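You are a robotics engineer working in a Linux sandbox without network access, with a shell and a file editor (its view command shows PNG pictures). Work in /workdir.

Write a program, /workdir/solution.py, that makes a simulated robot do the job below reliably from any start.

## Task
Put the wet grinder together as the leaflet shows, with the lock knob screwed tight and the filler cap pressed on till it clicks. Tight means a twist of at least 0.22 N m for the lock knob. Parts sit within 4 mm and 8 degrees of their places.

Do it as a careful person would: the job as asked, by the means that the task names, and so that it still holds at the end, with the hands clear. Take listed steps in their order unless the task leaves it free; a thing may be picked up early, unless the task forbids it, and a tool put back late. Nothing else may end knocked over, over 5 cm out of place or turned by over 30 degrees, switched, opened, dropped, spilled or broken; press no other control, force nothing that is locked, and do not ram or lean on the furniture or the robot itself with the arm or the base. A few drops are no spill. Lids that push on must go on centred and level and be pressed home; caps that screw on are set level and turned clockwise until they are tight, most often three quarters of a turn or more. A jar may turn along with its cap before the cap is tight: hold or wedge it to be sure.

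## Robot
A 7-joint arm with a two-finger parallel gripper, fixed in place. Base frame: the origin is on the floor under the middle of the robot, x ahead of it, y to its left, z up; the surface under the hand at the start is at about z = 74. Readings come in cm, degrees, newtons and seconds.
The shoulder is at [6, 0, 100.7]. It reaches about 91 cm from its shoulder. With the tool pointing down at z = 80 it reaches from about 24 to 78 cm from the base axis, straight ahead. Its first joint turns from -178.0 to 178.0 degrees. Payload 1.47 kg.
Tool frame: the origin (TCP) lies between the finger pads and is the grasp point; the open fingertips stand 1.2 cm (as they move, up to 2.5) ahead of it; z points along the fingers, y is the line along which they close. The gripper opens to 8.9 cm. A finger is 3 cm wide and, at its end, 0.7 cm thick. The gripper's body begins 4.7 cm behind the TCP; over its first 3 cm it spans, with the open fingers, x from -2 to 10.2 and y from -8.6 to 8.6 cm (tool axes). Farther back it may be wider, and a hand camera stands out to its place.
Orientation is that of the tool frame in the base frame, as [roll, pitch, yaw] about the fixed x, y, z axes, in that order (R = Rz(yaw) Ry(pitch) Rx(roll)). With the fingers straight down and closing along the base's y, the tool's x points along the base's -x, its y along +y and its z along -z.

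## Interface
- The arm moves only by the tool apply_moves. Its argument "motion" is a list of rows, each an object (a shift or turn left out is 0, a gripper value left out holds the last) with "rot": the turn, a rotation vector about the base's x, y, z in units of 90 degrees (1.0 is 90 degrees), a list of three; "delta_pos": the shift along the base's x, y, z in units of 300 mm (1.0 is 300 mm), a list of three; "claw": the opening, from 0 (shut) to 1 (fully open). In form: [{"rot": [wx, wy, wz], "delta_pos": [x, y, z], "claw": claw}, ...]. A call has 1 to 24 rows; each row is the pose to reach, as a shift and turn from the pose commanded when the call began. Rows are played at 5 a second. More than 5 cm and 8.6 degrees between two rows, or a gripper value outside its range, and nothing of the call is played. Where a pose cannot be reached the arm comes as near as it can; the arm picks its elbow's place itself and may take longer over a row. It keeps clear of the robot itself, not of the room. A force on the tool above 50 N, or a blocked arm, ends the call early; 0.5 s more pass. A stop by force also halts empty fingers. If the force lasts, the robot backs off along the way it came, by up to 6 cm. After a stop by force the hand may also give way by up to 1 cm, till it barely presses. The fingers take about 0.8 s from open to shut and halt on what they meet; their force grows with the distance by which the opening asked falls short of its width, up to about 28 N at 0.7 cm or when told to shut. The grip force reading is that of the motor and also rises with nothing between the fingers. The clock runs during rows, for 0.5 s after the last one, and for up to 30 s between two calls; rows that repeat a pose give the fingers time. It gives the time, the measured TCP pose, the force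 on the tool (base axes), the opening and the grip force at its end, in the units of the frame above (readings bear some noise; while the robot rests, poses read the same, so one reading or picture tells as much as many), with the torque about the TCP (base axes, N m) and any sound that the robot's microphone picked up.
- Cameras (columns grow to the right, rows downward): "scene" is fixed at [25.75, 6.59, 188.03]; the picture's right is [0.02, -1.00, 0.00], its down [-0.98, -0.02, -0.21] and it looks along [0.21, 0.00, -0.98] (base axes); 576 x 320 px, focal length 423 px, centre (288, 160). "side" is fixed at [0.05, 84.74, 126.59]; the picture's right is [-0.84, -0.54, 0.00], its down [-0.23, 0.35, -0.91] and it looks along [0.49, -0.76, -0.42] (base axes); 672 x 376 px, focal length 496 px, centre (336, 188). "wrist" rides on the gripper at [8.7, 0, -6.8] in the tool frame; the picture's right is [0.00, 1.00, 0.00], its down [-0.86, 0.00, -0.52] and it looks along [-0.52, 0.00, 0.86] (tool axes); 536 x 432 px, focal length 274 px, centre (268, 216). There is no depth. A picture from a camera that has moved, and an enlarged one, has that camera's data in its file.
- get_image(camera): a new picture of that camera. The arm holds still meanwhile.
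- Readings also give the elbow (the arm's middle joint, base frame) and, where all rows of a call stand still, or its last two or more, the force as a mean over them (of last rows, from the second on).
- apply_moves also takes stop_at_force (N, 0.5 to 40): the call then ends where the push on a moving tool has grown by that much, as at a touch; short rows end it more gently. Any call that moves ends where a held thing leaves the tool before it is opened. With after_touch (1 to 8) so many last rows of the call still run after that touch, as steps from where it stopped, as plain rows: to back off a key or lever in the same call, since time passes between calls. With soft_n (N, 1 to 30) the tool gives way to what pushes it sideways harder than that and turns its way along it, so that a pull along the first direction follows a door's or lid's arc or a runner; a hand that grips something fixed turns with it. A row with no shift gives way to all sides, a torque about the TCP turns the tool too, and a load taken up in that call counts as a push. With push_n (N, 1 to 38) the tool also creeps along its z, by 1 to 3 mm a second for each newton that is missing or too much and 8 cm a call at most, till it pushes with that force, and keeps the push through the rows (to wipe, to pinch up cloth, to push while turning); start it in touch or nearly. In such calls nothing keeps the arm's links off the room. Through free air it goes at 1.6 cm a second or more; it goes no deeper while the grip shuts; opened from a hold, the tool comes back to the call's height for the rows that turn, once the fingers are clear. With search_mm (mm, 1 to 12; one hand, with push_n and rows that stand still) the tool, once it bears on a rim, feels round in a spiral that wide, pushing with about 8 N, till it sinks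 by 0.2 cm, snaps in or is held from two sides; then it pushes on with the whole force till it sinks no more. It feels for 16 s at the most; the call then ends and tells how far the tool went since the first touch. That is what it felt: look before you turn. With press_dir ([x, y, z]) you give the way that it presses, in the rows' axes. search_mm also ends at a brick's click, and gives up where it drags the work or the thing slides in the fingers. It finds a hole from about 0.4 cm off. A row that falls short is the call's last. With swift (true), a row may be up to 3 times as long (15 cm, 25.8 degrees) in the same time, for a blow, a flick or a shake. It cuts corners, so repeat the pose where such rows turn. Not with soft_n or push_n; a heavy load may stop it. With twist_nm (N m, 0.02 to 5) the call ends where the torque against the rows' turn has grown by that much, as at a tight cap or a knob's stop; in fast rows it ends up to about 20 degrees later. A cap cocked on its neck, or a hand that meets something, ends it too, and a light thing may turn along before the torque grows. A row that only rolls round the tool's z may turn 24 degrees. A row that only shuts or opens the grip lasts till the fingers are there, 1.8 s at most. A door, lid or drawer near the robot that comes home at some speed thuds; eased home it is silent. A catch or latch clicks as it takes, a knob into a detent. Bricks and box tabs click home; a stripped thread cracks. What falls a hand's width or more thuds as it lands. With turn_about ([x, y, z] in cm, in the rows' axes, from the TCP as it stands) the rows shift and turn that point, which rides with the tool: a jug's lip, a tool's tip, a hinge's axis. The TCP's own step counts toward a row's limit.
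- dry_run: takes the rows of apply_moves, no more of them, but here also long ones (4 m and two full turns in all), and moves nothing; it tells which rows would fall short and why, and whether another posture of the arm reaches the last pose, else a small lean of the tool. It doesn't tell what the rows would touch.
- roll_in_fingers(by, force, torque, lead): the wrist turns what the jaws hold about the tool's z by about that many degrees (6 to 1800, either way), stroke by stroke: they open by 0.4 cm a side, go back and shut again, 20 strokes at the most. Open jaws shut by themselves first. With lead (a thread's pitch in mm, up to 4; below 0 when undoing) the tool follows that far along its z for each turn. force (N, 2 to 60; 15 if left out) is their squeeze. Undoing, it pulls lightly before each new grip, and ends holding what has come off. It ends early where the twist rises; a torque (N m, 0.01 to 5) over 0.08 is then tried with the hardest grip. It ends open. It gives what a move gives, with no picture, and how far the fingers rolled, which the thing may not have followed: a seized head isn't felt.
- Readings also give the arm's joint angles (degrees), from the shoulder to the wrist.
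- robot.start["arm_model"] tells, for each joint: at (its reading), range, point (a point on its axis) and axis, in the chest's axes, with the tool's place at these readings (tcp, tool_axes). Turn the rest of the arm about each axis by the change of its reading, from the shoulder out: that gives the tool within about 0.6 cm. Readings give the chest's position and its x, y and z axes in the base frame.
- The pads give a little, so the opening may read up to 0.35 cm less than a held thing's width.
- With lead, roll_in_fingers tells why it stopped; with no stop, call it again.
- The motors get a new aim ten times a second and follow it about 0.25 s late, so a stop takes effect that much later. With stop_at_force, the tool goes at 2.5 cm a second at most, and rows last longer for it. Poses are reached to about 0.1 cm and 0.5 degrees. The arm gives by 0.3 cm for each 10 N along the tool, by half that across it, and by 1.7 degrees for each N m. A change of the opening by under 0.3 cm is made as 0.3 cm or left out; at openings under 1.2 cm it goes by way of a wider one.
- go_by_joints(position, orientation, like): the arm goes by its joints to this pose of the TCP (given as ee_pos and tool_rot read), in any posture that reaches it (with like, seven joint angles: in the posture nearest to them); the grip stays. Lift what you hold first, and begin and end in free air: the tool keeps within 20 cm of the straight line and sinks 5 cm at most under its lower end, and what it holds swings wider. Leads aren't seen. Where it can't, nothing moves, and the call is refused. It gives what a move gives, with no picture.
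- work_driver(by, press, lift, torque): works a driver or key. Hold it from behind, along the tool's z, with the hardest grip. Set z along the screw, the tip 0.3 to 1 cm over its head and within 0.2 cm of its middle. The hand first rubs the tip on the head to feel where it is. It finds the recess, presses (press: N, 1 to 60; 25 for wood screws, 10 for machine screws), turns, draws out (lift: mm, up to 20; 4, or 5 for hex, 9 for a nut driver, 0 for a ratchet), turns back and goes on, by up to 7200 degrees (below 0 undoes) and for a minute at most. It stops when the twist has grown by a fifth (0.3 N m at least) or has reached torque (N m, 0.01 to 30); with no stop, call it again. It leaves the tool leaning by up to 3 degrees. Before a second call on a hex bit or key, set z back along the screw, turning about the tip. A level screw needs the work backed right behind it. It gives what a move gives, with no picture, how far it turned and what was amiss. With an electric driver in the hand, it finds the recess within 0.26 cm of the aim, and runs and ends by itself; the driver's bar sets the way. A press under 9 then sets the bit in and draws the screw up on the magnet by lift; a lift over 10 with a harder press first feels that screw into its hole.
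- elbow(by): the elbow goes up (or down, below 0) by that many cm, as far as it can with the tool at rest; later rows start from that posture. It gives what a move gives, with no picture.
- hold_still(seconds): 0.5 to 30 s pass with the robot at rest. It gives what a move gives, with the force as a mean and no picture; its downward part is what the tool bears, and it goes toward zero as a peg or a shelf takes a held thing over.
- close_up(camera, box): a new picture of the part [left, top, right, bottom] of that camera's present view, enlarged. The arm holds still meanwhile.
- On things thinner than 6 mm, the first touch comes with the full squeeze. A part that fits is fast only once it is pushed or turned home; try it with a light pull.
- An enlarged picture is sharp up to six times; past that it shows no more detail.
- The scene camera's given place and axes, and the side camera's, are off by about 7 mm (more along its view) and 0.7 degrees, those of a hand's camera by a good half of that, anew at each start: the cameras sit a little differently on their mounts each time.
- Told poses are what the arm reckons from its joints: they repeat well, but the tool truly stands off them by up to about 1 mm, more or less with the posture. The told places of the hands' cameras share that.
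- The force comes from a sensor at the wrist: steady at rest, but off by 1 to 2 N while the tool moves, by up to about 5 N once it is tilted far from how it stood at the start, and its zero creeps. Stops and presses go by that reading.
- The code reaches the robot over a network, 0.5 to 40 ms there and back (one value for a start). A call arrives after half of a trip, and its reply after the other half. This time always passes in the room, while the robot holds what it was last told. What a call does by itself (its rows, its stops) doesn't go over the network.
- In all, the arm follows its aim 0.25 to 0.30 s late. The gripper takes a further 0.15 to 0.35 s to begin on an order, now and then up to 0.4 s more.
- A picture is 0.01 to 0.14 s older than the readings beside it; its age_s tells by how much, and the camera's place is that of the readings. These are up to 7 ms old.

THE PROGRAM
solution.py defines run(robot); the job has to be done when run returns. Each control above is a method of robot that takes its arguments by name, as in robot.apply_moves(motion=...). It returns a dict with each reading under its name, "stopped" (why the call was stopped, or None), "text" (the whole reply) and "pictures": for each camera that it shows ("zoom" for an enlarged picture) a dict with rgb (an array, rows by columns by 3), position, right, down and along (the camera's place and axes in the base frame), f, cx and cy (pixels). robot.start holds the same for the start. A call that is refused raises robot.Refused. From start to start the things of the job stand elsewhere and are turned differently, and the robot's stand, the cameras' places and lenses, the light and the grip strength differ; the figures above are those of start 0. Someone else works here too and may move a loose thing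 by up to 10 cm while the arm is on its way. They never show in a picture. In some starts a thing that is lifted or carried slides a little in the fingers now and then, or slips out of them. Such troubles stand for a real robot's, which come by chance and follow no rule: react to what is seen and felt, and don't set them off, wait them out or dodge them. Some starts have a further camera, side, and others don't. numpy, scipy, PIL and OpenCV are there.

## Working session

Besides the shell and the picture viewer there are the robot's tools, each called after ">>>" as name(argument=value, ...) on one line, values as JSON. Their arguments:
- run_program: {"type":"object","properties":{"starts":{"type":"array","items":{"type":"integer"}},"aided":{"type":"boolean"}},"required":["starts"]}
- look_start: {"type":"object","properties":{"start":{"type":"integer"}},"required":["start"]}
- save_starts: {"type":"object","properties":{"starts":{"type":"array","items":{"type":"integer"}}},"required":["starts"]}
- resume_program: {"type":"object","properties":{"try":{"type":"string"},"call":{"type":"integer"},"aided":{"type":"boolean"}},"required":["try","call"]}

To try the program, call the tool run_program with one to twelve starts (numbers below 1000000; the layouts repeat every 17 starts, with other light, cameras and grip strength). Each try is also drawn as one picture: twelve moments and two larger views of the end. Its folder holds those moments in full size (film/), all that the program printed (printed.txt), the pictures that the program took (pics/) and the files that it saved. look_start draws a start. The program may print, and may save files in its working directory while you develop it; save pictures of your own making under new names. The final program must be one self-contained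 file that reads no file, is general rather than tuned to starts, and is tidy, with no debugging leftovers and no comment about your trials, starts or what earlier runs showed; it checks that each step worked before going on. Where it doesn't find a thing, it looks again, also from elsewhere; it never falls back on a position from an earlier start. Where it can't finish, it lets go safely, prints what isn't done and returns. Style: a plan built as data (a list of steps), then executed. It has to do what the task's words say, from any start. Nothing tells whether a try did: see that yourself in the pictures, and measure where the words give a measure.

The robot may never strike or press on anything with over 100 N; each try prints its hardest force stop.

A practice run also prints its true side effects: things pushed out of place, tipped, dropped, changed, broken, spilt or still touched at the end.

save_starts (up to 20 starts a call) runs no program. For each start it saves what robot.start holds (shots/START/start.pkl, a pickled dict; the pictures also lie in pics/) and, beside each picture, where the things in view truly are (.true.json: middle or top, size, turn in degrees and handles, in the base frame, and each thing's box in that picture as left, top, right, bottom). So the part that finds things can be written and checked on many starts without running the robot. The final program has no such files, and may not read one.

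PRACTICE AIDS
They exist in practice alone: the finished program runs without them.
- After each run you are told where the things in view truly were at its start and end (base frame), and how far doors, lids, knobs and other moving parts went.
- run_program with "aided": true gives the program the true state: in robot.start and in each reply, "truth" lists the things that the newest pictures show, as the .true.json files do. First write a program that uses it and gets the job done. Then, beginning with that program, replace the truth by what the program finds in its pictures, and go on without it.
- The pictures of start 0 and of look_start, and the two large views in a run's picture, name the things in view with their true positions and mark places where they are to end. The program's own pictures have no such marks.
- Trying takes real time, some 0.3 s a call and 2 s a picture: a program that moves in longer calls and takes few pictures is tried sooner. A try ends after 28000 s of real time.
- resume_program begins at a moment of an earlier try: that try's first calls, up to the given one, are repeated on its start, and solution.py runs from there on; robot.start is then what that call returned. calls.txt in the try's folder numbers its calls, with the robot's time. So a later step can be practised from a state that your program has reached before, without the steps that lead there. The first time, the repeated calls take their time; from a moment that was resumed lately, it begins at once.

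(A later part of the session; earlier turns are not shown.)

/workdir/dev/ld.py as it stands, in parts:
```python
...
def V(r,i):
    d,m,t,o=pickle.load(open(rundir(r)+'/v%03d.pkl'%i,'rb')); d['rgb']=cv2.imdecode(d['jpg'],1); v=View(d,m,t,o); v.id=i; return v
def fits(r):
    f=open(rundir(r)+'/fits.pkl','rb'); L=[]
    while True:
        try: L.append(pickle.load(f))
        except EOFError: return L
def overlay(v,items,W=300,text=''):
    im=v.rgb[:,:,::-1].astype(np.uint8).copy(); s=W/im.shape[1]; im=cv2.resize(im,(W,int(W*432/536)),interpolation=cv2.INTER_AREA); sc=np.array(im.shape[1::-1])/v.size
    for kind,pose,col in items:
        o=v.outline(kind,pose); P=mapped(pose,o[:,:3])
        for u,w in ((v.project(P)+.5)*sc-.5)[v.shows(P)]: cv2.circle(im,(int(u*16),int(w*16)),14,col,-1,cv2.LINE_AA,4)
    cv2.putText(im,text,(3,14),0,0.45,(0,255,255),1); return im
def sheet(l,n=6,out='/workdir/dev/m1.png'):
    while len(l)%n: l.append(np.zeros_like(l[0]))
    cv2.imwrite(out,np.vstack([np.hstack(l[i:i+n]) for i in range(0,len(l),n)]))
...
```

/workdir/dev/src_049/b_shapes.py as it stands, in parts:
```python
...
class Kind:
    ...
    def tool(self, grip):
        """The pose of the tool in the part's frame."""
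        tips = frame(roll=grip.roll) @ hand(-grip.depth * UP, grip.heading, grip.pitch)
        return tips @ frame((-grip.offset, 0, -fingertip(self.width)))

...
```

```bash
cd /workdir/dev; cat src/d_arm.py src/e_bench.py src/g_run.py
```

```text
# ---------------------------------------------------------------- room for the hand

class HeightMap:
    """The height of whatever stands on the table, with every solid widened by a margin."""
    CORNER, CELL, CELLS = np.array([-25.0, -100.0]), 0.1, (2000, 1350)

    def __init__(self, solids, margin, table):
        self.heights = np.full(self.CELLS, table, np.float32)
        for solid in sorted(solids, key=lambda points: points[:, 2].max()):
            hull, top = cv2.convexHull(self.cells(solid)), float(solid[:, 2].max())
            cv2.fillConvexPoly(self.heights, hull, top)
            cv2.polylines(self.heights, [hull], True, top, max(1, round(2 * margin / self.CELL)))

    def cells(self, points):
        cells = np.rint((points[..., :2] - self.CORNER) / self.CELL)
        return np.clip(cells, 0, np.array(self.CELLS[::-1]) - 1).astype(np.int32)

    def under(self, points):
        cells = self.cells(points)
        return self.heights[cells[..., 1], cells[..., 0]]

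    def gap(self, pose, points):
        points = mapped(pose, points)
        return (points[:, 2] - self.under(points)).min()


def finger_points(opening, spacing):
    y, tip = opening / 2, fingertip(opening)
    link = [block((-0.9, 0.9), (y + 1.2 + s, y + 1.9 + s), (tip - 3.7 - 1.15 * s,) * 2, spacing)
            for s in np.arange(0, 2.9, 0.4)]
    finger = np.vstack([block((-1.55, 1.55), (y, y + 0.7), (tip, tip - 1.15), spacing),
                        block((-1.55, 1.55), (y, y + 1.35), (tip - 1.15, tip - 4.3), spacing), *link])
    return np.vstack([finger, finger * (1, -1, 1)])


HAND_POINTS = np.vstack([
    block((-2.0, 2.8), (-5, 5), (-4.7, -8), 0.8), block((-3.0, 3.3), (-5, 5), (-8.3, -15), 1.0),
    block((-5.7, -3.3), (-1.7, 1.7), (-8.3, -12.3), 0.8), block((-6, 6), (-6, 6), (-17, -29), 2.0),
    mapped(frame((9.3, 0, -8.6), pitch=-31), block(*[(-1.3, 1.3)] * 3, 0.8)),
    mapped(frame((5.8, 0, -11.0), pitch=-30), block((-2.8, 2.8), (-0.6, 0.6), (-0.5, 0.5), 0.8))])


def wrist_turn(pose):
    """Roughly the angle of the last joint at a tool pose."""
    return wrap(180.0 + bearing(pose[:3, 3]) - yaw_of(pose))


def reachable(pose, spare=0.0):
    place, along = pose[:3, 3], pose[:3, 2]
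    outward = direction(bearing(place - 24.7 * along))
    across = outward - (outward @ along) * along
    wrist = place - 24.7 * along - 7.6 * across / norm(across) - SHOULDER
    return norm(wrist) < 63.5 + spare and wrist @ outward > 14 - 4 * spare


def comfortable(pose):
    return reachable(pose) and abs(wrist_turn(pose)) < (150 if pose[2, 2] < -0.97 else 135)


def blend(start, goal, wound=None):
    """A straight move as a function of its share, and its turn, the way round that the last joint allows."""
    wound = wrist_turn(start) if wound is None else wound
    first, last = yaw_of(start), yaw_of(goal)
    needed = wound - wrist_turn(goal) + wrap(bearing(goal[:3, 3]) - bearing(start[:3, 3]))
    spin = needed + wrap(last - first - needed)
    lean = turn_between(frame(yaw=-first) @ start, frame(yaw=-last) @ goal)

    def at(share):
        pose = frame(yaw=first + share * spin) @ nudge([0, 0, 0, *share * lean]) @ frame(yaw=-first) @ start
        pose[:3, 3] = start[:3, 3] + share * (goal[:3, 3] - start[:3, 3])
        return pose
    return at, abs(spin) + norm(lean)


# ---------------------------------------------------------------- the arm

class Arm:
    def __init__(self, robot):
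        self.robot, self.state, self.sounds = robot, robot.start, ''
        self.wrist = robot.start['pictures']['wrist']
        self.lens = inv(self.tool) @ camera_of(self.wrist)      # the camera in the tool's frame
        self.aim = self.tool                                    # the pose last commanded
        self.holding = None                                     # the width of what the fingers hold

    @property
    def tool(self):
        roll, pitch, yaw = self.state['tool_rot']
        return frame(self.state['ee_pos'], yaw, pitch, roll)

    @property
    def opening(self):
        return self.state['width']

    def call(self, control, aim=None, **arguments):
        """Work one of the robot's controls, which is to end at aim; tells whether it was stopped early."""
        try:
            self.state = getattr(self.robot, control)(**arguments)
        except self.robot.Refused as refusal:
            raise Trouble(f'{control} was refused: {refusal}')
        stopped = self.state['stopped'] or ''
        self.aim = self.tool if stopped or aim is None else aim
        self.sounds += self.state['text'].partition('heard')[2].partition('\n')[0]
        if self.holding and ('left the tool' in stopped or self.opening < 0.8 * self.holding):
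            self.holding = None
            raise Trouble('it slipped out of the fingers')
        return bool(stopped)

    def play(self, poses, **options):
        rows = [{'delta_pos': ((pose[:3, 3] - self.aim[:3, 3]) / 30).tolist(),
                 'rot': (turn_between(self.aim, pose) / 90).tolist()} for pose in poses]
        return self.call('apply_moves', poses[-1], motion=rows, **options)

    def move(self, goal, speed=3.5):
        """Go straight through free air to a pose, by at most speed cm a row, starting and ending softly."""
        at, turn = blend(self.aim, goal, self.state['joint angles'][6])
        rows = int(1.5 * max(distance(self.aim, goal) / speed, turn / 8.0, 1.5)) + 1
        if rows > 23:
            self.move(at(0.5), speed)
            return self.move(goal, speed)
        path = [at(s * s * (3 - 2 * s)) for s in np.arange(rows + 1) / rows]
        if self.play(path[1:] + [goal]):
            raise Trouble(f'the arm was stopped: {self.state["stopped"]}')
        missed = distance(self.tool, goal)
        if missed > 1.0 or norm(self.state['force'][:2]) > 11:
            self.play(path[-2::-1])
            self.aim = self.tool
            raise Trouble('the arm fell short of its aim or touched something')
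        if missed > 0.2 or norm(turn_between(self.tool, goal)) > 0.8:
            self.aim = self.tool

    def unwind(self, goal):
        """Go to a pose in free air with the elbow up and the wrist untwisted."""
        self.call('go_by_joints', position=goal[:3, 3].tolist(),
                  orientation=Rotation.from_matrix(goal[:3, :3]).as_euler('xyz', degrees=True).tolist(),
                  like=[float(bearing(goal[:3, 3])), 0, 0, 100, 0, 85, float(wrist_turn(goal))])
        if distance(self.tool, goal) > 1.2:
            raise Trouble('the arm fell short of its aim')

    def creep(self, goal, step=0.25, force=None):
        """Go straight to a pose in even steps; tells whether the force guard stopped it."""
        back = (self.aim - goal)[:3, 3]
        rows = int(norm(back) / step) + 1
        poses = [shifted(goal, back * (1 - k / rows)) for k in range(1, rows + 1)]
        guard = {'stop_at_force': force} if force else {}
        return any(self.play(poses[first:first + 24], **guard) for first in range(0, rows, 24))

    def settle(self, goal):
        """Come down onto a pose from just above it, taking out the sideways error on the way."""
        self.creep(lifted(goal, 0.35), 0.3)
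        self.aim = shifted(self.aim, (self.tool - self.aim)[:3, 3] * (1, 1, 0))
        self.creep(goal, 0.2)

    def feel(self, force):
        """Push down, feeling round for the way in."""
        self.call('apply_moves', motion=[{}] * 2, push_n=force, search_mm=3, press_dir=[0, 0, -1])

    def roll(self, angle, step, sink=0.0, **options):
        """Turn about the upright, clockwise below 0; tells whether the turn was stopped."""
        rows, place = int(abs(angle) / step) + 1, self.aim[:3, 3]
        return self.call('apply_moves', lifted(swung(self.aim, place, angle * UP), -sink), **options, motion=[
            {'rot': [0, 0, angle / 90 * k / rows], 'delta_pos': [0, 0, -sink / 30 * k / rows]}
            for k in range(1, rows + 1)])

    def grip(self, opening):
        self.holding = None
        self.call('apply_moves', self.aim, motion=[{'claw': float(np.clip(opening / FULL_OPENING, 0, 1))}] * 2)

    def look(self, point=None, radius=0.0):
        """A wrist picture: the whole view, or enlarged round a point."""
        if point is None:
            picture = self.robot.get_image(camera='wrist')['pictures']['wrist']
        else:
            size = np.array(self.wrist['rgb'].shape[1::-1])
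            local = mapped(inv(self.tool @ self.lens), point)
            scale = self.wrist['f'] / max(local[2], 1.0)
            half = size / 2 * np.clip(2 * radius * scale / size[1], 1 / 6, 1)
            middle = np.clip((self.wrist['cx'], self.wrist['cy']) + scale * local[:2], half, size - half)
            box = np.clip([middle - half, middle + half], 0, size).ravel().tolist()
            picture = self.robot.close_up(camera='wrist', box=box)['pictures']['zoom']
        return View(picture, self.tool @ self.lens, self.tool, self.opening)


# ---------------------------------------------------------------- the bench: what stands where

@dataclass(eq=False)
class Thing:
    name: str
    kind: Kind
    pose: Optional[np.ndarray] = None       # where it was last seen
    seated: bool = False

    @property
    def place(self):
        return self.pose[:3, 3]


LARGE = (TRAY, GRINDER, DRUM, LID)
FOOT = SHOULDER * (1, 1, 0) + TABLE * UP
STANDING = (0.5, 0.5, 0.3, 0, 0, 4)     # the slack of a part that stands upright

# Turn of the hand, pitch, and where the spindle's tip then stands in the camera's frame.
CALIBRATION_VIEWS = [(0, 0, (0, 0, 16)), (60, -30, (-8, 0, 14)), (120, 0, (0, 0, 16)), (0, -25, (0, -8, 22)),
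                     (-60, -30, (8, 0, 14)), (-120, 0, (0, 2.5, 15)), (0, 20, (0, -7, 14)), (0, 0, (0, -6, 13))]


def at_ease(angle):
    """A tool pose high above everything, toward a bearing."""
    return hand(SHOULDER + 35 * direction(angle) + 17 * UP, angle + 180, -15)


def wide_lookouts(angle):
    """Places from which to look for a large thing: each a point, a height, a radius and a heading."""
    return [(FOOT + far * direction(angle + a), 48, 45, None)
            for far, a in ((50, 5), (55, 25), (45, -20), (45, 50), (60, 0), (65, 35))]


class Bench:
    def __init__(self, robot, parts):
        self.robot, self.arm, self.table = robot, Arm(robot), TABLE
        self.tray, self.grinder, self.parts = Thing('tray', TRAY), Thing('grinder', GRINDER), parts
        self.spindle = Thing('spindle', STUD)
        self.posts, self.mistaken = [], []
        self.load, self.held = None, None       # the part in the fingers and its pose in the tool's frame

    # Moving about.

    def heights(self, margin, without=None):
        solids = [mapped(thing.pose, solid) for thing in self.known(self.load, without) for solid in thing.kind.solids]
        solids += [mapped(post, WIPER_POST) for post in self.posts if not without or distance(post, without.pose) > 1]
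        if self.tray.pose is not None:
            solids += [mapped(self.tray.pose, solid) for solid in (TRAY_FLOOR, *LEAFLET)]
        return HeightMap(solids, margin, self.table)

    def floors(self):
        """The surfaces that a loose part can stand on."""
        solids = [mapped(self.tray.pose, TRAY_FLOOR), *(mapped(self.grinder.pose, s) for s in GRINDER.solids[:2])]
        solids += [mapped(drum.pose, DRUM.solids[1]) for drum in self.parts if drum.kind is DRUM and drum.seated]
        return HeightMap(solids, 0, self.table)

    def bulk(self):
        """Points on the hand and on what it holds, in the tool's frame."""
        points = [HAND_POINTS, finger_points(self.arm.opening, 1.0)]
        return np.vstack(points + [mapped(self.held, solid) for solid in (self.load.kind.solids if self.load else [])])

    def route(self, goal):
        """The poses by which to go up, across and down to a goal: the lowest way clear of everything."""
        start, bulk = self.arm.tool, self.bulk()

        def ascent(pose, level):
            """The poses by which to rise from a pose to a level, drawing in where the arm is too short."""
            top = lifted(pose, max(0.0, level - pose[2, 3]))
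            straight = drawn_in = top
            while not reachable(straight) and straight[2, 3] > pose[2, 3] + 0.5:
                straight = lifted(straight, -0.5)
            for _ in range(40):
                if reachable(drawn_in):
                    break
                drawn_in = shifted(drawn_in, -direction(bearing(top[:3, 3])))
            return [straight, drawn_in]

        def free(first, last):
            at, turn = blend(first, last)
            if norm((last - first)[:2, 3]) < 0.01 and turn < 0.1:
                return True
            shares = np.linspace(0, 1, int(max(distance(first, last), turn / 4)) + 2)
            return all(reachable(pose, 0.8) and room.gap(pose, bulk) > margin for pose in map(at, shares))

        for margin in (2.0, 1.0, 0.4):
            room = self.heights(margin)
            for level in np.arange(min(start[2, 3], goal[2, 3]), 126.0, 1.5):
                route = [start, *ascent(start, level), *ascent(goal, level)[::-1], goal]
                if all(free(*leg) for leg in zip(route, route[1:])):
                    return [last for first, last in zip(route, route[1:]) if not np.allclose(first, last, atol=1e-3)]
        raise Trouble('there is no clear way for the hand')

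    def travel(self, goal, speed=3.5):
        for pose in self.route(goal):
            self.arm.move(pose, speed)

    def sighting(self, point, tool, sight):
        """The tool pose, turned like this one, from which a point stands at sight in the camera's frame."""
        return shifted(tool, point - mapped(tool @ self.arm.lens, sight))

    def look_down(self, point, height, facing=None):
        """Bring the camera over a point, if possible with the picture's top or bottom toward facing."""
        room, bulk, options = self.heights(2.0), self.bulk(), []
        easy = bearing(point) + 180
        headings = [(abs(turn) / 40, easy + turn) for turn in range(-120, 121, 30)]
        headings += [] if facing is None else [(-6, facing), (-6, facing + 180)]
        for (cost, heading), pitch, rise, back in product(headings, (-18, -28), (0, 4, 8, 14), (0, 5, 10, 20)):
            eye = point + (height + rise) * UP - back * direction(bearing(point))
            cost += rise + 1.5 * back + (pitch if height > 40 else -pitch) / 10
            options.append((cost, self.sighting(eye, hand(eye, heading, pitch), 0 * UP)))
        for _, tool in sorted(options, key=lambda option: option[0]):
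            if comfortable(tool) and room.gap(tool, bulk) > 2.0:
                return self.travel(tool)
        raise Trouble('there is no place to look from')

    # Finding things.

    def candidates(self, view, kind, around, span, known=()):
        """The likeliest (merit, pose) pairs for a thing of this kind in a view."""
        places, found = grid(around, span, kind.step), []
        places[:, 2] = kind.height + (self.table if kind in LARGE else self.floors().under(places))
        for other in known:
            if kind not in LARGE and other.kind not in LARGE:
                places = places[norm((places - other.place)[:, :2], axis=1) > 1.8]
        turns = [frame(yaw=a) for a in np.arange(0, kind.period or 1, 4 if kind in LARGE else 8)]
        slack = (1, 1, 1, 0, 0, 5 * bool(kind.period)) if kind in LARGE else STANDING
        for _, pose in search(view, kind, turns, places, kind.step, count=4 if kind in LARGE else 6):
            for start in [pose, *(pose @ twin for twin in kind.twins)]:
                fitted, quality, _ = fit([view], kind, start, slack, (2.0 if kind in LARGE else 1.5) * kind.step)
                found.append((quality * likeness(view, kind, fitted), lifted(fitted, (pose - fitted)[2, 3])))
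        return found

    def known(self, *without):
        return [thing for thing in (self.tray, self.grinder, *self.parts)
                if thing.pose is not None and thing not in without]

    def vacant(self, kind, pose, others):
        """Whether a thing of this kind could stand at a pose, given where the others are."""
        if any(other is kind and distance(pose, wrong) < 1.8 for other, wrong in self.mistaken):
            return False
        if kind in (DRUM, LID):
            return all(norm((pose - other.pose)[:2, 3]) > 18 for other in others if other.kind in LARGE)
        return kind in LARGE or all(distance(pose, other.pose) > 1.8 for other in others if other.kind not in LARGE)

    def identify(self, view, things, around, span):
        """Give each of these things the best free match that the view has; gives those that got none."""
        offers = [(merit, pose, kind) for kind in dict.fromkeys(thing.kind for thing in things)
                  for merit, pose in self.candidates(view, kind, around, span, self.known(*things))
                  if merit > (0.25 if kind in (DRUM, LID) else 0.2)]
        missing = list(things)
        for _, pose, kind in sorted(offers, key=lambda offer: (offer[2] in (DRUM, LID), -offer[0])):
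            thing = next((thing for thing in missing if thing.kind is kind), None)
            if thing and self.vacant(kind, pose, self.known(*missing)):
                thing.pose = pose
                missing.remove(thing)
        return missing

    def find(self, things, lookouts):
        """Look down from one place after another till all these things are found."""
        for point, height, radius, facing in lookouts:
            with suppress(Trouble):
                self.look_down(point, height, facing)
            things = self.identify(self.arm.look(point, radius), things, point, 1.3 * radius)
            if not things:
                return
        raise Trouble('not found: ' + ', '.join(thing.name for thing in things))

    def survey(self):
        """Take up an easy posture, find everything, and learn how the camera sits on the hand."""
        picture = self.robot.get_image(camera='scene')['pictures']['scene']
        view = View(picture, camera_of(picture))
        shown = [offer for kind in (GRINDER, TRAY) for offer in sorted(
            self.candidates(view, kind, FOOT, 75), key=lambda offer: -offer[0])[:1] if offer[0] > 0.1]
        angle = bearing(shown[0][1][:3, 3]) if shown else 0.0
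        self.arm.unwind(at_ease(angle))
        large = [self.tray, self.grinder] + [part for part in self.parts if part.kind in LARGE]
        self.find(large, wide_lookouts(angle))
        self.find([self.tray], [(self.tray.place, 46, 36, yaw_of(self.tray.pose) + 90)] + wide_lookouts(angle))
        if self.tray.pose[:3, 0] @ direction(bearing(self.tray.place)) < 0:
            self.tray.pose = self.tray.pose @ frame(yaw=180)
        self.calibrate()
        self.find([part for part in self.parts if part not in large], self.lookouts())
        self.posts = [lifted(part.pose, self.table - part.place[2]) for part in self.parts if part.kind is WIPER]

    def lookouts(self):
        """Places from which to look for a small part: over the tray, then round about it."""
        across, tray = yaw_of(self.tray.pose) + 90, self.tray.pose
        return ([(self.tray.place, 34, 21, across)]
                + [(mapped(tray, (x, 0, 0)), 28, 14, facing) for facing in (across, None) for x in (-12, 11)]
                + [(mapped(tray, (x, y, 0)), 27, 20, None) for x, y in product((0, -16, 13), (-14, 14))])

    def calibrate(self):
        """Look at the spindle's tip from all sides: that tells its place and the camera's mount."""
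        arm = self.arm
        for _ in range(3):
            self.find([self.grinder], [(mapped(self.grinder.pose, (3, y, 0)), 45, 30, None) for y in (0, 8, -8)])
            tip, views, seeds = self.grinder.pose @ frame(STUD.height * UP), [], []
            for turn, pitch, sight in CALIBRATION_VIEWS:
                tool = hand(0 * UP, bearing(tip[:3, 3]) + 180 + turn, pitch)
                tools = [self.sighting(tip[:3, 3], tool, np.multiply(sight, near)) for near in (1, 0.92, 0.84)]
                for tool in list(filter(comfortable, tools))[:1]:
                    self.travel(tool)
                    view = arm.look(tip[:3, 3], STUD.size)
                    seed, quality = refind(view, STUD, tip, 1.2, (0.3, 0.3, 0.1, 0, 0, 0))
                    if quality > 0.6:
                        views, seeds = views + [view], seeds + [seed]
                        tip = np.mean(seeds, 0)
            if len(views) >= 5:
                tip, quality, mount = fit(views, STUD, tip, (1, 1, 1, 0, 0, 0), 0.15, (0.4,) * 3 + (0.5,) * 3, seeds)
                if quality > 0.4:
                    arm.lens, self.table = arm.lens @ mount, tip[2, 3] - STUD.height
                    self.spindle.pose, self.grinder.pose = tip, tip @ frame(-STUD.height * UP)
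                    return
        raise Trouble('the spindle could not be measured')

    def track(self, view, around):
        """Notice loose parts that are no longer where they were; gives those not found again."""
        astray = []
        for part in self.parts:
            if not part.seated and part.pose is not None and view.shows(part.place[None])[0]:
                pose, quality = refind(view, part.kind, part.pose, 0.5, STANDING)
                if quality * likeness(view, part.kind, pose) < 0.12:
                    astray.append(part)
        return self.identify(view, astray, around, 22) if astray else []

    def grounded(self, kind, pose):
        """The pose, kept at a height that the surface under it allows."""
        level = kind.height + (self.table if kind in LARGE else self.floors().under(pose[:3, 3]))
        return lifted(pose, np.clip(pose[2, 3], level - kind.perch - 0.15, level + 0.15) - pose[2, 3])

    def locate(self, part):
        """Measure a loose part from straight above; gives the close picture of it."""
        for _ in range(6):
            above = part.place
            elsewhere = wide_lookouts(bearing(self.grinder.place)) if part.kind in LARGE else self.lookouts()
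            self.look_down(above, 19)
            if part in self.track(self.arm.look(), above):
                self.find([part], [(above, 36, 28, None)] + elsewhere)
            if norm(part.place - above) > 2.5:
                continue
            view = self.arm.look(part.place, part.kind.size)
            starts = [part.pose, *(part.pose @ twin for twin in part.kind.twins)]
            fits = [refind(view, part.kind, start, 0.8, STANDING, 6) for start in starts]
            pose, quality = max(fits, key=lambda found: found[1] * likeness(view, part.kind, found[0]))
            if quality > 0.55:
                part.pose = self.grounded(part.kind, pose)
                return view
            self.mistaken.append((part.kind, part.pose))
            self.find([part], elsewhere)
        raise Trouble('it could not be measured')




def run(robot):
    fitter, undone = Fitter(robot), list(PLAN)
    try:
        fitter.bench.survey()
        while undone:
            fitter.carry_out(undone[0])
            undone.pop(0)
    except Trouble as trouble:
        print(f'Giving up: {trouble}.  Not done: ' + ', '.join(f'{step.action} {step.part}' for step in undone))
    try:
        fitter.stand_clear()
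    except Trouble as trouble:
        print(f'The hand could not be drawn back: {trouble}')
```

```bash
cd /workdir/dev; cat dbg.py build.py ld.py lg.sh t9.py resume.py x_tr.py sm.py
```

```text
import pickle, time, traceback
np.set_printoptions(precision=2, suppress=True, linewidth=220)
LOG=open('log.txt','w',buffering=1); COUNT=[0]; TRUTH={}
def log(*a): print(*a,file=LOG)
_vinit=View.__init__
def _init(self,picture,mount,tool=None,opening=0.0):
    _vinit(self,picture,mount,tool,opening); COUNT[0]+=1; self.id=COUNT[0]
    d={k:v for k,v in picture.items() if k!='rgb'}; d['jpg']=cv2.imencode('.jpg',picture['rgb'],[1,95])[1]
    pickle.dump((d,mount,tool,opening),open('v%03d.pkl'%self.id,'wb'))
View.__init__=_init
NAMES={id(v):k for k,v in list(globals().items()) if isinstance(v,Kind)}
_lk=likeness
def likeness(view,kind,pose):
    r=_lk(view,kind,pose); LK[0]=r; return r
LK=[0]
FITS=open('fits.pkl','wb')
def show(p): return '%s y%.1f t%.1f'%(p[:3,3],yaw_of(p),np.degrees(np.arccos(min(1,abs(p[2,2])))))
_fit=fit
def fit(views,kind,pose,*a,**k):
    r=_fit(views,kind,pose,*a,**k); n=NAMES.get(id(kind),'?')
    log('   fit',n,[v.id for v in views],show(r[0]),'d',(r[0]-pose)[:3,3],'q%.2f'%r[1])
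    pickle.dump((n,[v.id for v in views],pose,r),FITS); FITS.flush()
    return r
_call=Arm.call; NCALL=[0]
def call(self,control,aim=None,**k):
    NCALL[0]+=1
    try: return _call(self,control,aim,**k)
    finally:
        r=self.state; extra=[l for l in r['text'].split('\n') if not l.startswith(('time_s','ee_pos','tool_rot','force:','moment','width','grasp_f','joint','elbow','chest'))]
        log('  ',r['time_s'],control[:5],len(k.get('motion',[])),{a:b for a,b in k.items() if a not in('motion','like','position','orientation')} or '',r['ee_pos'],r['tool_rot'],'F',r['force'],'M',r['moment'],'w',r['width'],r['grasp_force'],'J',np.round(r['joint angles']).astype(int)[[2,4,6]],' '.join(extra)[:200])
Arm.call=call
def traced(cls,name):
    f=getattr(cls,name)
    def g(self,*a,**k):
        log('>',name,*[getattr(x,'part',None) or getattr(x,'name','') for x in a if isinstance(x,(Step,Thing))],'calls',NCALL[0],'views',COUNT[0])
        h0=self.bench.held if name=='check_hold' else None
        try: r=f(self,*a,**k)
        except Trouble as e: log('!',name,e,'lk %.2f'%LK[0]); raise
        if name=='sits': log('  SEEN',r,'lk %.2f'%LK[0])
        if name=='choose': log('  chose',round(r[0],2),yaw_of(r[1]).round(),r[2],yaw_of(r[3]).round())
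        if name=='check_hold' and self.bench.held is not h0: log('  SLIDE',self.bench.load.name,(self.bench.held-h0)[:3,3],turn_between(h0,self.bench.held))
        if name=='pick':
            b=self.bench
            log('  HELD',b.load.name,name,b.held[:3,3],'seen-held',None if self.as_seen is None else ((self.as_seen-b.held)[:3,3],turn_between(b.held,self.as_seen)))
        if name=='see_held' and r is not None and len(a)>1: log('  SLIDE',self.bench.load.name,(r-a[0])[:3,3],turn_between(a[0],r))
        if name=='calibrate': log('  mount',self.arm.lens[:3,3],self.spindle.place)
        return r
    setattr(cls,name,g)
_carry=Fitter.carry_out
def carry_out(self,step):
    b=self.bench; k=PLAN.index(step)
    if k<globals().get('_K',0): return
    if k>globals().get('_STOP',99): raise Trouble('stop')
    pickle.dump(dict(things={n:(t.pose,t.seated) for n,t in {**self.things,'tray':b.tray,'grinder':b.grinder}.items()},lens=b.arm.lens,posts=b.posts,table=b.table,extra=getattr(self,'squeeze',None)),open('state%02d.pkl'%k,'wb'))
    log('STEP',k,step.action,step.part,'robot calls',RC[0])
    return _carry(self,step)
Fitter.carry_out=carry_out
RC=[0]
class Counting:
    def __init__(s,r): s._r=r
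    def __getattr__(s,n):
        f=getattr(s._r,n)
        if n in('start','Refused'): return f
        def g(**k): RC[0]+=1; return f(**k)
        return g
for n in 'recover transfer choose pick check_hold sight lift straighten lower align tighten press release sits'.split(): traced(Fitter,n)
for n in 'survey calibrate locate find'.split(): traced(Bench,n)
_run=run
def run(robot):
    try: _run(Counting(robot))
    except Exception: traceback.print_exc(file=LOG); print(traceback.format_exc()[-400:])
import sys,glob
src=''.join(open(f).read() for f in sorted(glob.glob('/workdir/dev/src/?_*.py')))
src=src.rstrip('\n')+'\n'
open('/workdir/dev/core.py','w').write(src)
for extra in sys.argv[1:]: src+='\n\n'+open('/workdir/dev/'+extra).read()
open('/workdir/solution.py','w').write(src)
import sys,glob,pickle,os
sys.path.insert(0,'/workdir/dev')
from core import *
import core
np.set_printoptions(precision=2, suppress=True, linewidth=220)
def rundir(r):
    a,_,b=str(r).partition(':'); return glob.glob('/workdir/runs/%03d_start%s'%(int(a),b or '*'))[0]
def V(r,i):
    d,m,t,o=pickle.load(open(rundir(r)+'/v%03d.pkl'%i,'rb')); d['rgb']=cv2.imdecode(d['jpg'],1); v=View(d,m,t,o); v.id=i; return v
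def fits(r):
    f=open(rundir(r)+'/fits.pkl','rb'); L=[]
    while True:
        try: L.append(pickle.load(f))
        except EOFError: return L
def overlay(v,items,W=300,text=''):
    im=v.rgb[:,:,::-1].astype(np.uint8).copy(); s=W/im.shape[1]; im=cv2.resize(im,(W,int(W*432/536)),interpolation=cv2.INTER_AREA); sc=np.array(im.shape[1::-1])/v.size
    for kind,pose,col in items:
        o=v.outline(kind,pose); P=mapped(pose,o[:,:3])
        for u,w in ((v.project(P)+.5)*sc-.5)[v.shows(P)]: cv2.circle(im,(int(u*16),int(w*16)),14,col,-1,cv2.LINE_AA,4)
    cv2.putText(im,text,(3,14),0,0.45,(0,255,255),1); return im
def sheet(l,n=6,out='/workdir/dev/m1.png'):
    while len(l)%n: l.append(np.zeros_like(l[0]))
    cv2.imwrite(out,np.vstack([np.hstack(l[i:i+n]) for i in range(0,len(l),n)]))
def show(p): return '%s y%.1f t%.1f'%(p[:3,3],yaw_of(p),np.degrees(np.arccos(min(1,abs(p[2,2])))))
class FakeRobot:
    def __init__(s,start=0): s.start=pickle.load(open('/workdir/shots/%d/start.pkl'%start,'rb'))
def fitter(r,k):
    S=pickle.load(open(rundir(r)+'/state%02d.pkl'%k,'rb')); f=Fitter(FakeRobot()); b=f.bench
    b.arm.lens,b.posts,b.table=S['lens'],S['posts'],S['table']
    for t in (*b.parts,b.tray,b.grinder,b.spindle): t.pose,t.seated=S['things'][t.name]
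    return f
#!/bin/bash
d=$(ls -d /workdir/runs/$(printf %03d ${1%%:*})_start$([[ $1 == *:* ]] && echo ${1##*:} || echo "*")); 
sed -n "/$2/,/$3/p" $d/log.txt | awk -v all=$4 '/^>/{sec=$2} /^[!S]|SLIDE|HELD|SEEN|chose|^> (recover|align|tighten|press)/{print;next} /^>/{if(all)print;next} /   fit/{if(sec!="locate"&&sec!="find"&&(all||sec!="check_hold"))print;next} {if(all||sec=="lower"||sec=="align"||sec=="press"||/push_n|stopped/||(sec=="pick"&&/mean force/&&$0!~/ 0\.[0-9] J/))print}' | sed -e 's/ mean force: \[[^]]*\]//' -e 's/; the commanded.*//' -e 's/the force on the tool changed by as much as was asked/FORCE/' -e "s/'stop_at_force'/sf/" -e "s/'search_mm.*-1\]//" -e 's/, /,/g' -e 's/ calls.*//' -e 's/apply //' -e 's/array//g' -e 's/ J \[[^]]*\]//' -e 's/  */ /g' | cut -c1-200
from ld import *
l=[]
for a in sys.argv[3:]:
    r,i=a.rsplit('/',1); i=int(i); F=fits(r); v=V(r,i); f=[x for x in F if i in x[1] and len(x[1])<3 and x[0]!='?']
    f=sorted(f,key=lambda x:-x[3][1])[:1]
    l.append(overlay(v,[(getattr(core,x[0]),x[3][0],(0,255,0)) for x in f],int(sys.argv[2]),a+' '+' '.join('%s %.2f'%(x[0][:5],x[3][1]) for x in f)))
sheet(l,int(sys.argv[1]))
import sys,glob,re,subprocess
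r,k=sys.argv[1],int(sys.argv[2]); a,_,b=r.partition(':'); d=glob.glob('/workdir/runs/%03d_start%s'%(int(a),b or '*'))[0]
n=int(re.search(r'STEP %d .* robot calls (\d+)'%k,open(d+'/log.txt').read()).group(1))
import os
base=int(open(d+'/base.txt').read()) if os.path.exists(d+'/base.txt') else 0
n+=base
open('/workdir/dev/x_res.py','w').write("""
_S=pickle.load(open('%s/state%02d.pkl','rb')); _K=%d; open('base.txt','w').write('%d')
_ai=Arm.__init__
def ai(self,robot):
    st=dict(robot.start); st['pictures']=robot.get_image(camera='wrist')['pictures']
    if 'ee_pos' not in st: st.update({k:v for k,v in robot.hold_still(seconds=0.5).items() if k!='pictures'})
    robot.start=st; _ai(self,robot)
Arm.__init__=ai
def sv(self):
    self.arm.lens,self.posts,self.table=_S['lens'],[p if len(p)==4 else frame((*p.mean(0)[:2],74)) for p in _S['posts']],_S['table']
    for t in (*self.parts,self.tray,self.grinder,self.spindle): t.pose,t.seated=_S['things'][t.name]
Bench.survey=sv
_STOP=%s
"""%(d,k,k,n,os.environ.get("STOP",99)))
subprocess.run(['python','/workdir/dev/build.py','dbg.py','x_res.py']+sys.argv[3:])
print(d[9:],n, open(d+'/calls.txt').read().count('\n'))
def tr(self,tag):
    t2=self.arm.robot.get_image(camera='scene').get('truth') or []
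    t3=self.arm.robot.get_image(camera='wrist').get('truth') or []
    out={}
    for t in (t2,t3):
      L=t if isinstance(t,list) else sum([v if isinstance(v,list) else [v] for v in t.values()],[])
      for x in L:
        n=x.get('name','')
        if any(k in n for k in('holder','stone','wiper')) and x['centre'][2]>85: out['%s %s'%(n[-6:],x.get('centre'))]=(x.get('yaw'),x.get('tilt'))
    log('T',tag,out)
_rel=Fitter.sits
def sits(self,part):
    tr(self,part.name); return _rel(self,part)
Fitter.sits=sits
import sys,glob,re
for d in sorted(glob.glob('/workdir/runs/%03d_*'%int(sys.argv[1])),key=lambda d:int(d.split('start')[1])):
    t=open(d+'/log.txt').read(); out=[]; g=re.findall(r'w [1-9][\d.]+ (2\d\.\d)',t)
    for sec in t.split('STEP ')[1:]:
        k=sec.split()[0]; s=''
        for m in re.finditer(r'SLIDE [a-z ]+\[([^\]]*)\] \[([^\]]*)\]',sec):
            v=[float(x) for x in m.group(1).split()]; a=[float(x) for x in m.group(2).split()]
            s+=' s%.1f/%.0f'%(sum(x*x for x in v)**.5,sum(x*x for x in a)**.5)
        s+=' feel'*sec.count('push_n')
        if sec.count('> lower')>1: s+=' lowerx%d'%sec.count('> lower')
        if 'SEEN False' in sec: s+=' UNSEEN'
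        if 'thud' in sec: s+=' thud'
        if 'out of reach' in sec: s+=' REACH'
        if sec.count('> find'): s+=' find'
        if sec.split()[1]=='align': s+=' '+'>'.join(re.findall(r'fit HOLDER.* y(-?[\d.]+)',sec))
        if s: out.append(k+':'+s)
    print(d.split('_')[1],'g',g[0] if g else '','|',' ;'.join(out))
```

```bash
cd /workdir/dev; ./lg.sh 49:40 "STEP 5" "STEP 7" 1 | grep -v "^> find" | awk '/> pick/{p=1} p' | head -120
```

```text
> pick first stone
 357.1 2 [40.29,8.03,87.98] [179.7,-18.1,13.0] F [-0.2,0.1,0.3] M [0.0,0.0,0.0] w 8.2 0.2
 360.6 15 [42.98,8.83,87.28] [176.8,-9.0,74.7] F [-0.3,0.2,0.2] M [-0.03,-0.04,-0.01] w 8.2 0.0 
 364.1 15 [45.6,9.66,86.58] [174.0,-0.1,135.8] F [-0.5,0.2,0.2] M [-0.02,-0.05,0.0] w 8.2 0.0 
 fit STONE [54] [46.26 9.18 78.17] y-44.6 t0.0 d [-0.05 -0. 0.02] q0.80
 fit STONE [53,54] [46.25 9.19 78.18] y-44.6 t0.0 d [ 0.01 -0. 0.04] q0.67
 365.3 3 [45.68,9.68,84.81] [174.0,-0.1,135.3] F [-0.3,0.2,0.2] M [-0.02,-0.04,0.0] w 8.2 0.1 
 366.3 2 [45.66,9.69,84.38] [174.0,-0.1,135.4] F [-0.3,0.4,0.2] M [-0.05,-0.04,0.0] w 8.2 0.0 
 367.2 2 [45.6,9.67,84.0] [174.0,-0.1,135.4] F [-0.2,0.3,0.0] M [-0.03,-0.03,0.0] w 8.2 0.1 
 371.1 17 {sf: 5} [45.63,9.69,79.04] [174.0,-0.1,135.4] F [-0.2,0.3,0.3] M [-0.04,-0.02,0.01] w 8.2 0.1 
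 373.0 2 [45.63,9.7,79.04] [173.9,-0.1,135.4] F [-0.2,0.3,0.2] M [-0.04,-0.02,0.01] w 7.56 27.8
 fit STONE [55] [46.25 9.22 78.21] y-44.6 t0.1 d [-0.01 0.02 0.03] q0.85
 HELD first stone pick [-0.81 0. 0.86] seen-held (([ 0.02, 0.01,-0.03]),([-0. , 0.01, 0.04]))
> lift first stone
 375.1 8 [45.59,9.68,81.52] [173.9,-0.1,135.4] F [-0.4,0.2,-4.8] M [0.01,-0.01,0.01] w 7.56 27.7 
> sight roller holder
 377.9 11 [45.56,9.66,104.04] [173.9,-0.1,135.4] F [-0.1,0.3,-4.9] M [0.01,0.03,0.0] w 7.56 27.3 
 382.1 18 [36.95,22.04,104.0] [176.7,-0.2,48.7] F [-0.2,0.4,-4.9] M [-0.02,-0.03,0.0] w 7.56 27.3 
 386.2 18 [28.3,34.4,103.96] [179.7,-0.2,-38.6] F [-0.4,0.5,-4.9] M [-0.07,-0.08,0.0] w 7.56 27.3 
 387.5 4 [28.31,34.42,100.37] [179.7,-0.2,-38.6] F [-0.3,0.3,-4.8] M [-0.05,-0.07,0.02] w 7.56 27.7 
 fit HOLDER [56] [33.86 29.7 92.4 ] y-128.9 t0.0 d [-0.02 0. 0. ] q0.91
 389.0 4 [28.3,34.38,102.32] [179.7,-0.2,-38.6] F [-0.5,0.3,-5.1] M [-0.05,-0.09,0.0] w 7.56 28.3 
> check_hold
 fit STONE [57] [ 27.6 34.92 101.5 ] y141.3 t5.7 d [-0.09 0.07 0.01] q0.41
 fit STONE [57] [ 27.68 34.85 101.55] y141.6 t5.7 d [-0. -0. 0.06] q0.25
 fit STONE [57] [ 27.68 34.85 101.24] y141.7 t5.8 d [-0. -0. 0.03] q0.47
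 fit STONE [57] [ 27.68 34.85 101.36] y142.7 t8.2 d [-0. -0. 0.03] q0.46
 SLIDE first stone [-0. 0. 0.13] [-0.03 5.93 -0.68]
 390.5 4 [28.29,34.38,102.34] [179.7,-0.2,-38.6] F [-0.4,0.3,-5.1] M [-0.06,-0.09,0.0] w 7.56 28.2 
 391.8 4 [30.06,32.71,102.36] [179.9,5.8,-39.5] F [-0.4,0.2,-4.9] M [-0.05,-0.09,-0.01] w 7.56 28.0 
 393.3 5 [30.09,32.71,97.85] [179.9,5.8,-39.5] F [-0.5,0.2,-4.8] M [-0.05,-0.11,0.0] w 7.56 27.2 
> check_hold
 fit STONE [58] [29.39 33.29 96.96] y141.2 t5.9 d [-0.02 0.03 -0.01] q0.54
 fit STONE [58] [29.4 33.26 96.97] y141.3 t5.9 d [ 0. 0. -0.] q0.49
 fit STONE [58] [29.4 33.26 96.97] y141.4 t5.9 d [-0. -0. 0.03] q0.44
 fit STONE [58] [29.4 33.26 96.97] y141.4 t5.9 d [-0. -0. 0.03] q0.44
 394.8 4 [30.07,32.67,96.69] [179.9,5.8,-39.5] F [-0.3,0.4,-4.8] M [-0.07,-0.08,0.01] w 7.56 28.3 
 395.7 2 [30.09,32.71,96.07] [179.9,5.8,-39.5] F [-0.3,0.4,-4.8] M [-0.08,-0.09,0.0] w 7.56 28.0 
 396.7 2 [30.07,32.73,95.78] [179.9,5.8,-39.5] F [-0.5,0.5,-4.7] M [-0.08,-0.11,0.01] w 7.56 28.0 
> lower first stone
 401.7 24 {sf: 4.0} [30.01,32.8,91.85] [179.8,5.7,-39.5] F [-0.3,-0.1,-4.1] M [-0.08,-0.09,0.0] w 7.56 27.9 stopped in row 23: FORCE
 402.9 16 {sf: 4.0} [30.01,32.78,91.84] [179.8,5.7,-39.5] F [-0.7,-0.1,-3.9] M [-0.08,-0.14,-0.01] w 7.56 27.8 stopped in row 3: FORCE
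> check_hold
 fit STONE [59] [29.31 33.33 90.95] y141.9 t5.8 d [-0.01 0. -0.01] q0.41
 fit STONE [59] [29.32 33.33 90.96] y141.9 t5.8 d [-0. 0. -0.01] q0.41
 fit STONE [59] [29.32 33.32 90.95] y141.6 t5.8 d [-0. -0. 0.03] q0.40
 fit STONE [59] [29.32 33.33 91.25] y142.8 t12.7 d [-0.01 0. 0.02] q0.46
 409.3 2 {'push_n': 10,} [30.2,32.94,91.15] [179.5,5.9,-39.5] F [-0.6,0.4,-2.6] M [-0.13,-0.11,0.01] w 7.56 28.3 the tool went since the first touch: [0.1,0.11,-0.67] stopped in row 2: it sank and bea
 410.3 12 {sf: 4.0} [30.23,32.97,91.17] [179.6,5.9,-39.5] F [-0.5,-0.1,-4.3] M [-0.06,-0.08,0.0] w 7.56 27.6 stopped in row 3: FORCE
> check_hold
 fit STONE [60] [29.54 33.51 90.32] y141.5 t5.6 d [-0. -0.01 0.02] q0.27
 fit STONE [60] [29.54 33.51 90.31] y141.6 t5.6 d [-0. -0. 0.02] q0.22
 fit STONE [60] [29.54 33.51 90.06] y140.6 t5.6 d [-0. -0. 0.04] q0.36
 fit STONE [60] [29.55 33.51 90.03] y143.0 t16.4 d [ 0.01 -0. -0.04] q0.42
 421.8 2 {'push_n': 10,} [29.58,32.9,90.55] [179.6,5.7,-40.8] F [1.0,2.1,-3.9] M [-0.03,-0.09,0.12] w 7.56 27.9 the tool went since the first touch: [-0.67,-0.15,-0.58] stopped in row 2: it sank and b
 422.8 9 {sf: 4.0} [29.6,32.91,90.56] [179.7,5.7,-40.8] F [1.2,1.6,-4.8] M [-0.05,-0.09,0.1] w 7.56 27.4 stopped in row 3: FORCE
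> check_hold
 fit STONE [61] [28.92 33.47 89.71] y140.7 t5.7 d [-0.01 0. 0.03] q0.38
 fit STONE [61] [28.92 33.47 89.72] y140.7 t5.7 d [-0. -0. 0.03] q0.37
 fit STONE [61] [28.93 33.47 89.62] y139.3 t5.7 d [ 0. 0. -0.03] q0.27
 fit STONE [61] [28.92 33.47 89.83] y141.2 t17.0 d [-0. 0. 0.] q0.53
 427.3 19 [29.59,32.91,97.94] [179.7,5.6,-41.0] F [-0.4,0.3,-4.8] M [-0.07,-0.09,0.01] w 7.56 27.8 
 428.9 5 [29.63,32.84,102.39] [179.7,5.6,-41.0] F [-0.3,0.4,-4.9] M [-0.08,-0.08,0.0] w 7.56 27.5 
> check_hold
 fit STONE [62] [ 28.96 33.38 101.53] y140.0 t5.7 d [-0. -0.02 0.02] q0.29
 fit STONE [62] [ 28.96 33.4 101.55] y139.8 t5.8 d [-0. -0. 0.04] q0.31
 fit STONE [62] [ 28.96 33.4 101.22] y140.4 t5.7 d [ 0. 0. -0.01] q0.26
 fit STONE [62] [ 28.96 33.4 101.64] y140.9 t17.2 d [ 0. -0. -0.02] q0.56
 SLIDE first stone [ 0. -0. -0.12] [ 0.13 16.07 0.48]
 430.6 5 [30.23,32.62,102.0] [-179.9,21.9,-39.3] F [-0.6,0.4,-4.8] M [-0.09,-0.14,0.01] w 7.56 28.1 
 432.1 5 [30.24,32.65,97.47] [179.9,21.7,-39.3] F [-0.4,0.4,-5.0] M [-0.09,-0.12,0.02] w 7.56 27.9 
> check_hold
 fit STONE [63] [29.4 33.31 96.98] y140.7 t5.9 d [-0.02 0.01 -0. ] q0.52
 fit STONE [63] [29.42 33.3 96.99] y140.5 t5.9 d [-0. 0. -0.] q0.52
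 fit STONE [63] [29.42 33.3 96.98] y140.4 t5.9 d [ 0. 0. -0.02] q0.52
 fit STONE [63] [29.42 33.3 96.98] y140.4 t5.9 d [ 0. 0. -0.02] q0.52
 433.6 4 [30.19,32.62,96.28] [179.8,21.8,-39.3] F [-0.4,0.3,-4.7] M [-0.08,-0.11,0.02] w 7.56 28.3 
 434.5 2 [30.26,32.6,95.79] [179.8,21.8,-39.3] F [-0.5,0.2,-4.9] M [-0.06,-0.12,0.0] w 7.56 28.3 
 435.4 2 [30.22,32.67,95.4] [179.9,21.7,-39.3] F [-0.2,0.3,-4.7] M [-0.08,-0.11,0.01] w 7.56 28.5 
> lower first stone
 438.2 24 {sf: 4.0} [30.1,32.74,93.7] [179.8,21.8,-39.3] F [-1.7,1.2,-5.2] M [-0.1,-0.17,0.0] w 7.56 27.7 stopped in row 11: FORCE
 439.2 24 {sf: 4.0} [30.1,32.73,93.66] [179.9,21.5,-39.3] F [-3.1,0.7,-3.0] M [-0.14,-0.29,-0.05] w 7.56 27.8 stopped in row 2: FORCE
> check_hold
 fit STONE [64] [29.23 33.4 93.14] y140.4 t5.9 d [-0.05 0.02 -0.04] q0.58
 fit STONE [64] [29.29 33.38 93.14] y140.2 t5.9 d [ 0. 0. -0.04] q0.56
 fit STONE [64] [29.28 33.38 93.13] y140.3 t6.0 d [-0. -0. 0.] q0.58
 fit STONE [64] [29.28 33.38 93.13] y140.3 t6.0 d [-0. -0. 0.] q0.58
 445.0 2 {'push_n': 10,} [29.52,32.95,90.67] [-179.8,16.2,-38.8] F [0.5,0.8,-2.5] M [-0.1,-0.12,0.02] w 7.56 27.6 the tool went since the first touch: [-0.62,0.2,-2.95] stopped in row 2: it sank and b
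 446.1 12 {sf: 4.0} [29.54,32.97,90.63] [-179.7,16.1,-38.7] F [0.4,0.7,-4.3] M [-0.16,-0.23,0.07] w 7.56 27.7 stopped in row 3: FORCE
> check_hold
 fit STONE [65] [28.74 33.59 90.09] y142.3 t8.1 d [-0.02 0. 0.04] q0.74
 fit STONE [65] [28.76 33.59 90.08] y142.1 t8.4 d [-0.01 -0. 0.03] q0.47
 fit STONE [65] [28.76 33.59 90.05] y141.8 t9.0 d [ 0. 0. -0.01] q0.30
 fit STONE [65] [28.75 33.59 88.78] y141.9 t12.5 d [-0.01 0. 0.03] q0.76
 463.4 2 {'push_n': 10,} [29.68,33.0,90.26] [-179.7,13.6,-39.3] F [0.0,-2.7,4.0] M [-0.07,-0.05,-0.04] w 7.56 27.8 the tool went since the first touch: [0.1,-0.02,-0.29]
 464.4 9 {sf: 4.0} [29.67,32.98,90.26] [-179.7,13.7,-39.2] F [0.2,-0.1,-0.3] M [-0.01,-0.03,0.01] w 7.56 28.2 stopped in row 3: FORCE
> check_hold
 fit STONE [66] [28.9 33.63 89.62] y141.8 t10.4 d [-0.02 0.05 -0.02] q0.73
 fit STONE [66] [28.92 33.59 89.62] y141.4 t10.4 d [ 0. -0. -0.01] q0.47
 fit STONE [66] [28.9 33.59 89.91] y142.7 t9.9 d [-0.01 0. 0.07] q0.56
 fit STONE [66] [28.92 33.59 89.87] y142.4 t8.4 d [ 0. 0. -0.02] q0.53
 468.9 19 [29.65,33.04,97.52] [-179.6,13.6,-39.1] F [-0.4,0.4,-4.7] M [-0.1,-0.12,0.01] w 7.56 27.4 
 470.5 5 [29.64,33.11,102.01] [-179.6,13.6,-39.1] F [-0.5,0.4,-4.9] M [-0.08,-0.11,0.01] w 7.56 27.8 
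> check_hold
 fit STONE [67] [ 28.88 33.71 101.39] y141.5 t10.5 d [-0.01 -0.01 0. ] q0.06
 fit STONE [67] [ 28.89 33.72 101.39] y141.3 t10.5 d [-0. -0. 0.01] q0.06
 fit STONE [67] [ 28.88 33.72 101.63] y141.5 t9.8 d [-0.01 -0. 0.04] q0.34
 fit STONE [67] [ 28.88 33.72 101.68] y141.3 t8.8 d [-0. -0. 0.03] q0.23
 471.9 4 [30.27,32.75,102.04] [-179.9,21.6,-38.9] F [-0.2,0.4,-4.8] M [-0.09,-0.1,0.01] w 7.56 27.8 
 473.5 5 [30.15,32.71,97.45] [-179.9,21.6,-38.9] F [-0.6,0.3,-4.7] M [-0.08,-0.14,0.01] w 7.56 27.8 
> check_hold
 fit STONE [68] [29.32 33.35 96.96] y141.0 t6.1 d [-0.01 -0.01 -0. ] q0.06
 fit STONE [68] [29.33 33.36 96.97] y140.8 t6.1 d [-0. -0. 0.] q0.06
 fit STONE [68] [29.33 33.36 97.17] y141.4 t6.1 d [-0. -0. 0.01] q0.06
 fit STONE [68] [29.33 33.36 97.26] y141.1 t6.4 d [-0. -0. 0.03] q0.13
 474.9 4 [30.16,32.75,96.25] [180.0,21.6,-38.9] F [-0.4,0.1,-4.8] M [-0.05,-0.11,0.01] w 7.56 28.2 
 475.9 2 [30.24,32.74,95.7] [-179.9,21.6,-38.9] F [-0.6,0.3,-4.5] M [-0.1,-0.15,0.01] w 7.56 28.7 
 476.8 2 [30.19,32.67,95.4] [-179.9,21.6,-38.9] F [-0.5,0.3,-4.6] M [-0.08,-0.14,0.01] w 7.56 28.0 
> lower first stone
 479.1 24 {sf: 4.0} [30.18,32.64,94.16] [180.0,21.6,-38.9] F [-0.2,0.1,-4.2] M [-0.07,-0.08,0.02] w 7.56 27.7 stopped in row 9: FORCE
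```

```bash
cd /workdir/dev; python t9.py 3 500 49:40/55 49:40/57 49:40/58 49:40/59 49:40/62 49:40/63
```

```text
(no output)
```

View /workdir/dev/m1.png

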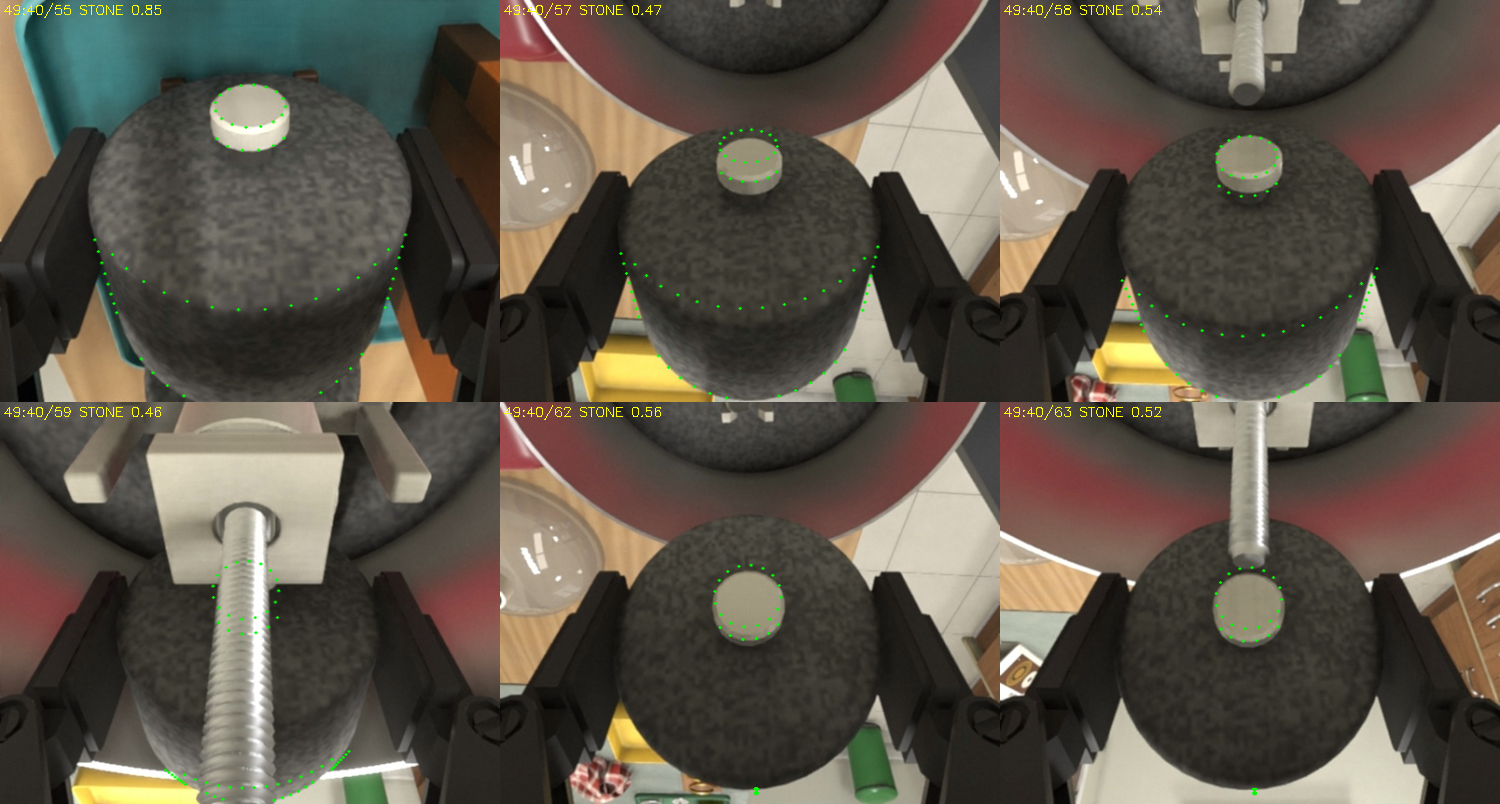

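```bash
cd /workdir/dev; cat > t12.py <<'E'
from ld import *
r=sys.argv[1]; i0=int(sys.argv[2]); F=fits(r)
f=[x for x in F if x[1]==[i0]][-1]; kind=getattr(core,f[0]); v0=V(r,i0); rel=inv(v0.tool)@f[3][0]
l=[]
for i in sys.argv[2:]:
    v=V(r,int(i)); l.append(overlay(v,[(kind,v.tool@rel,(0,255,0))],500,i))
sheet(l,3)
E
python t12.py 49:40 55 56 57 58 59 60
```

```text
(no output)
```

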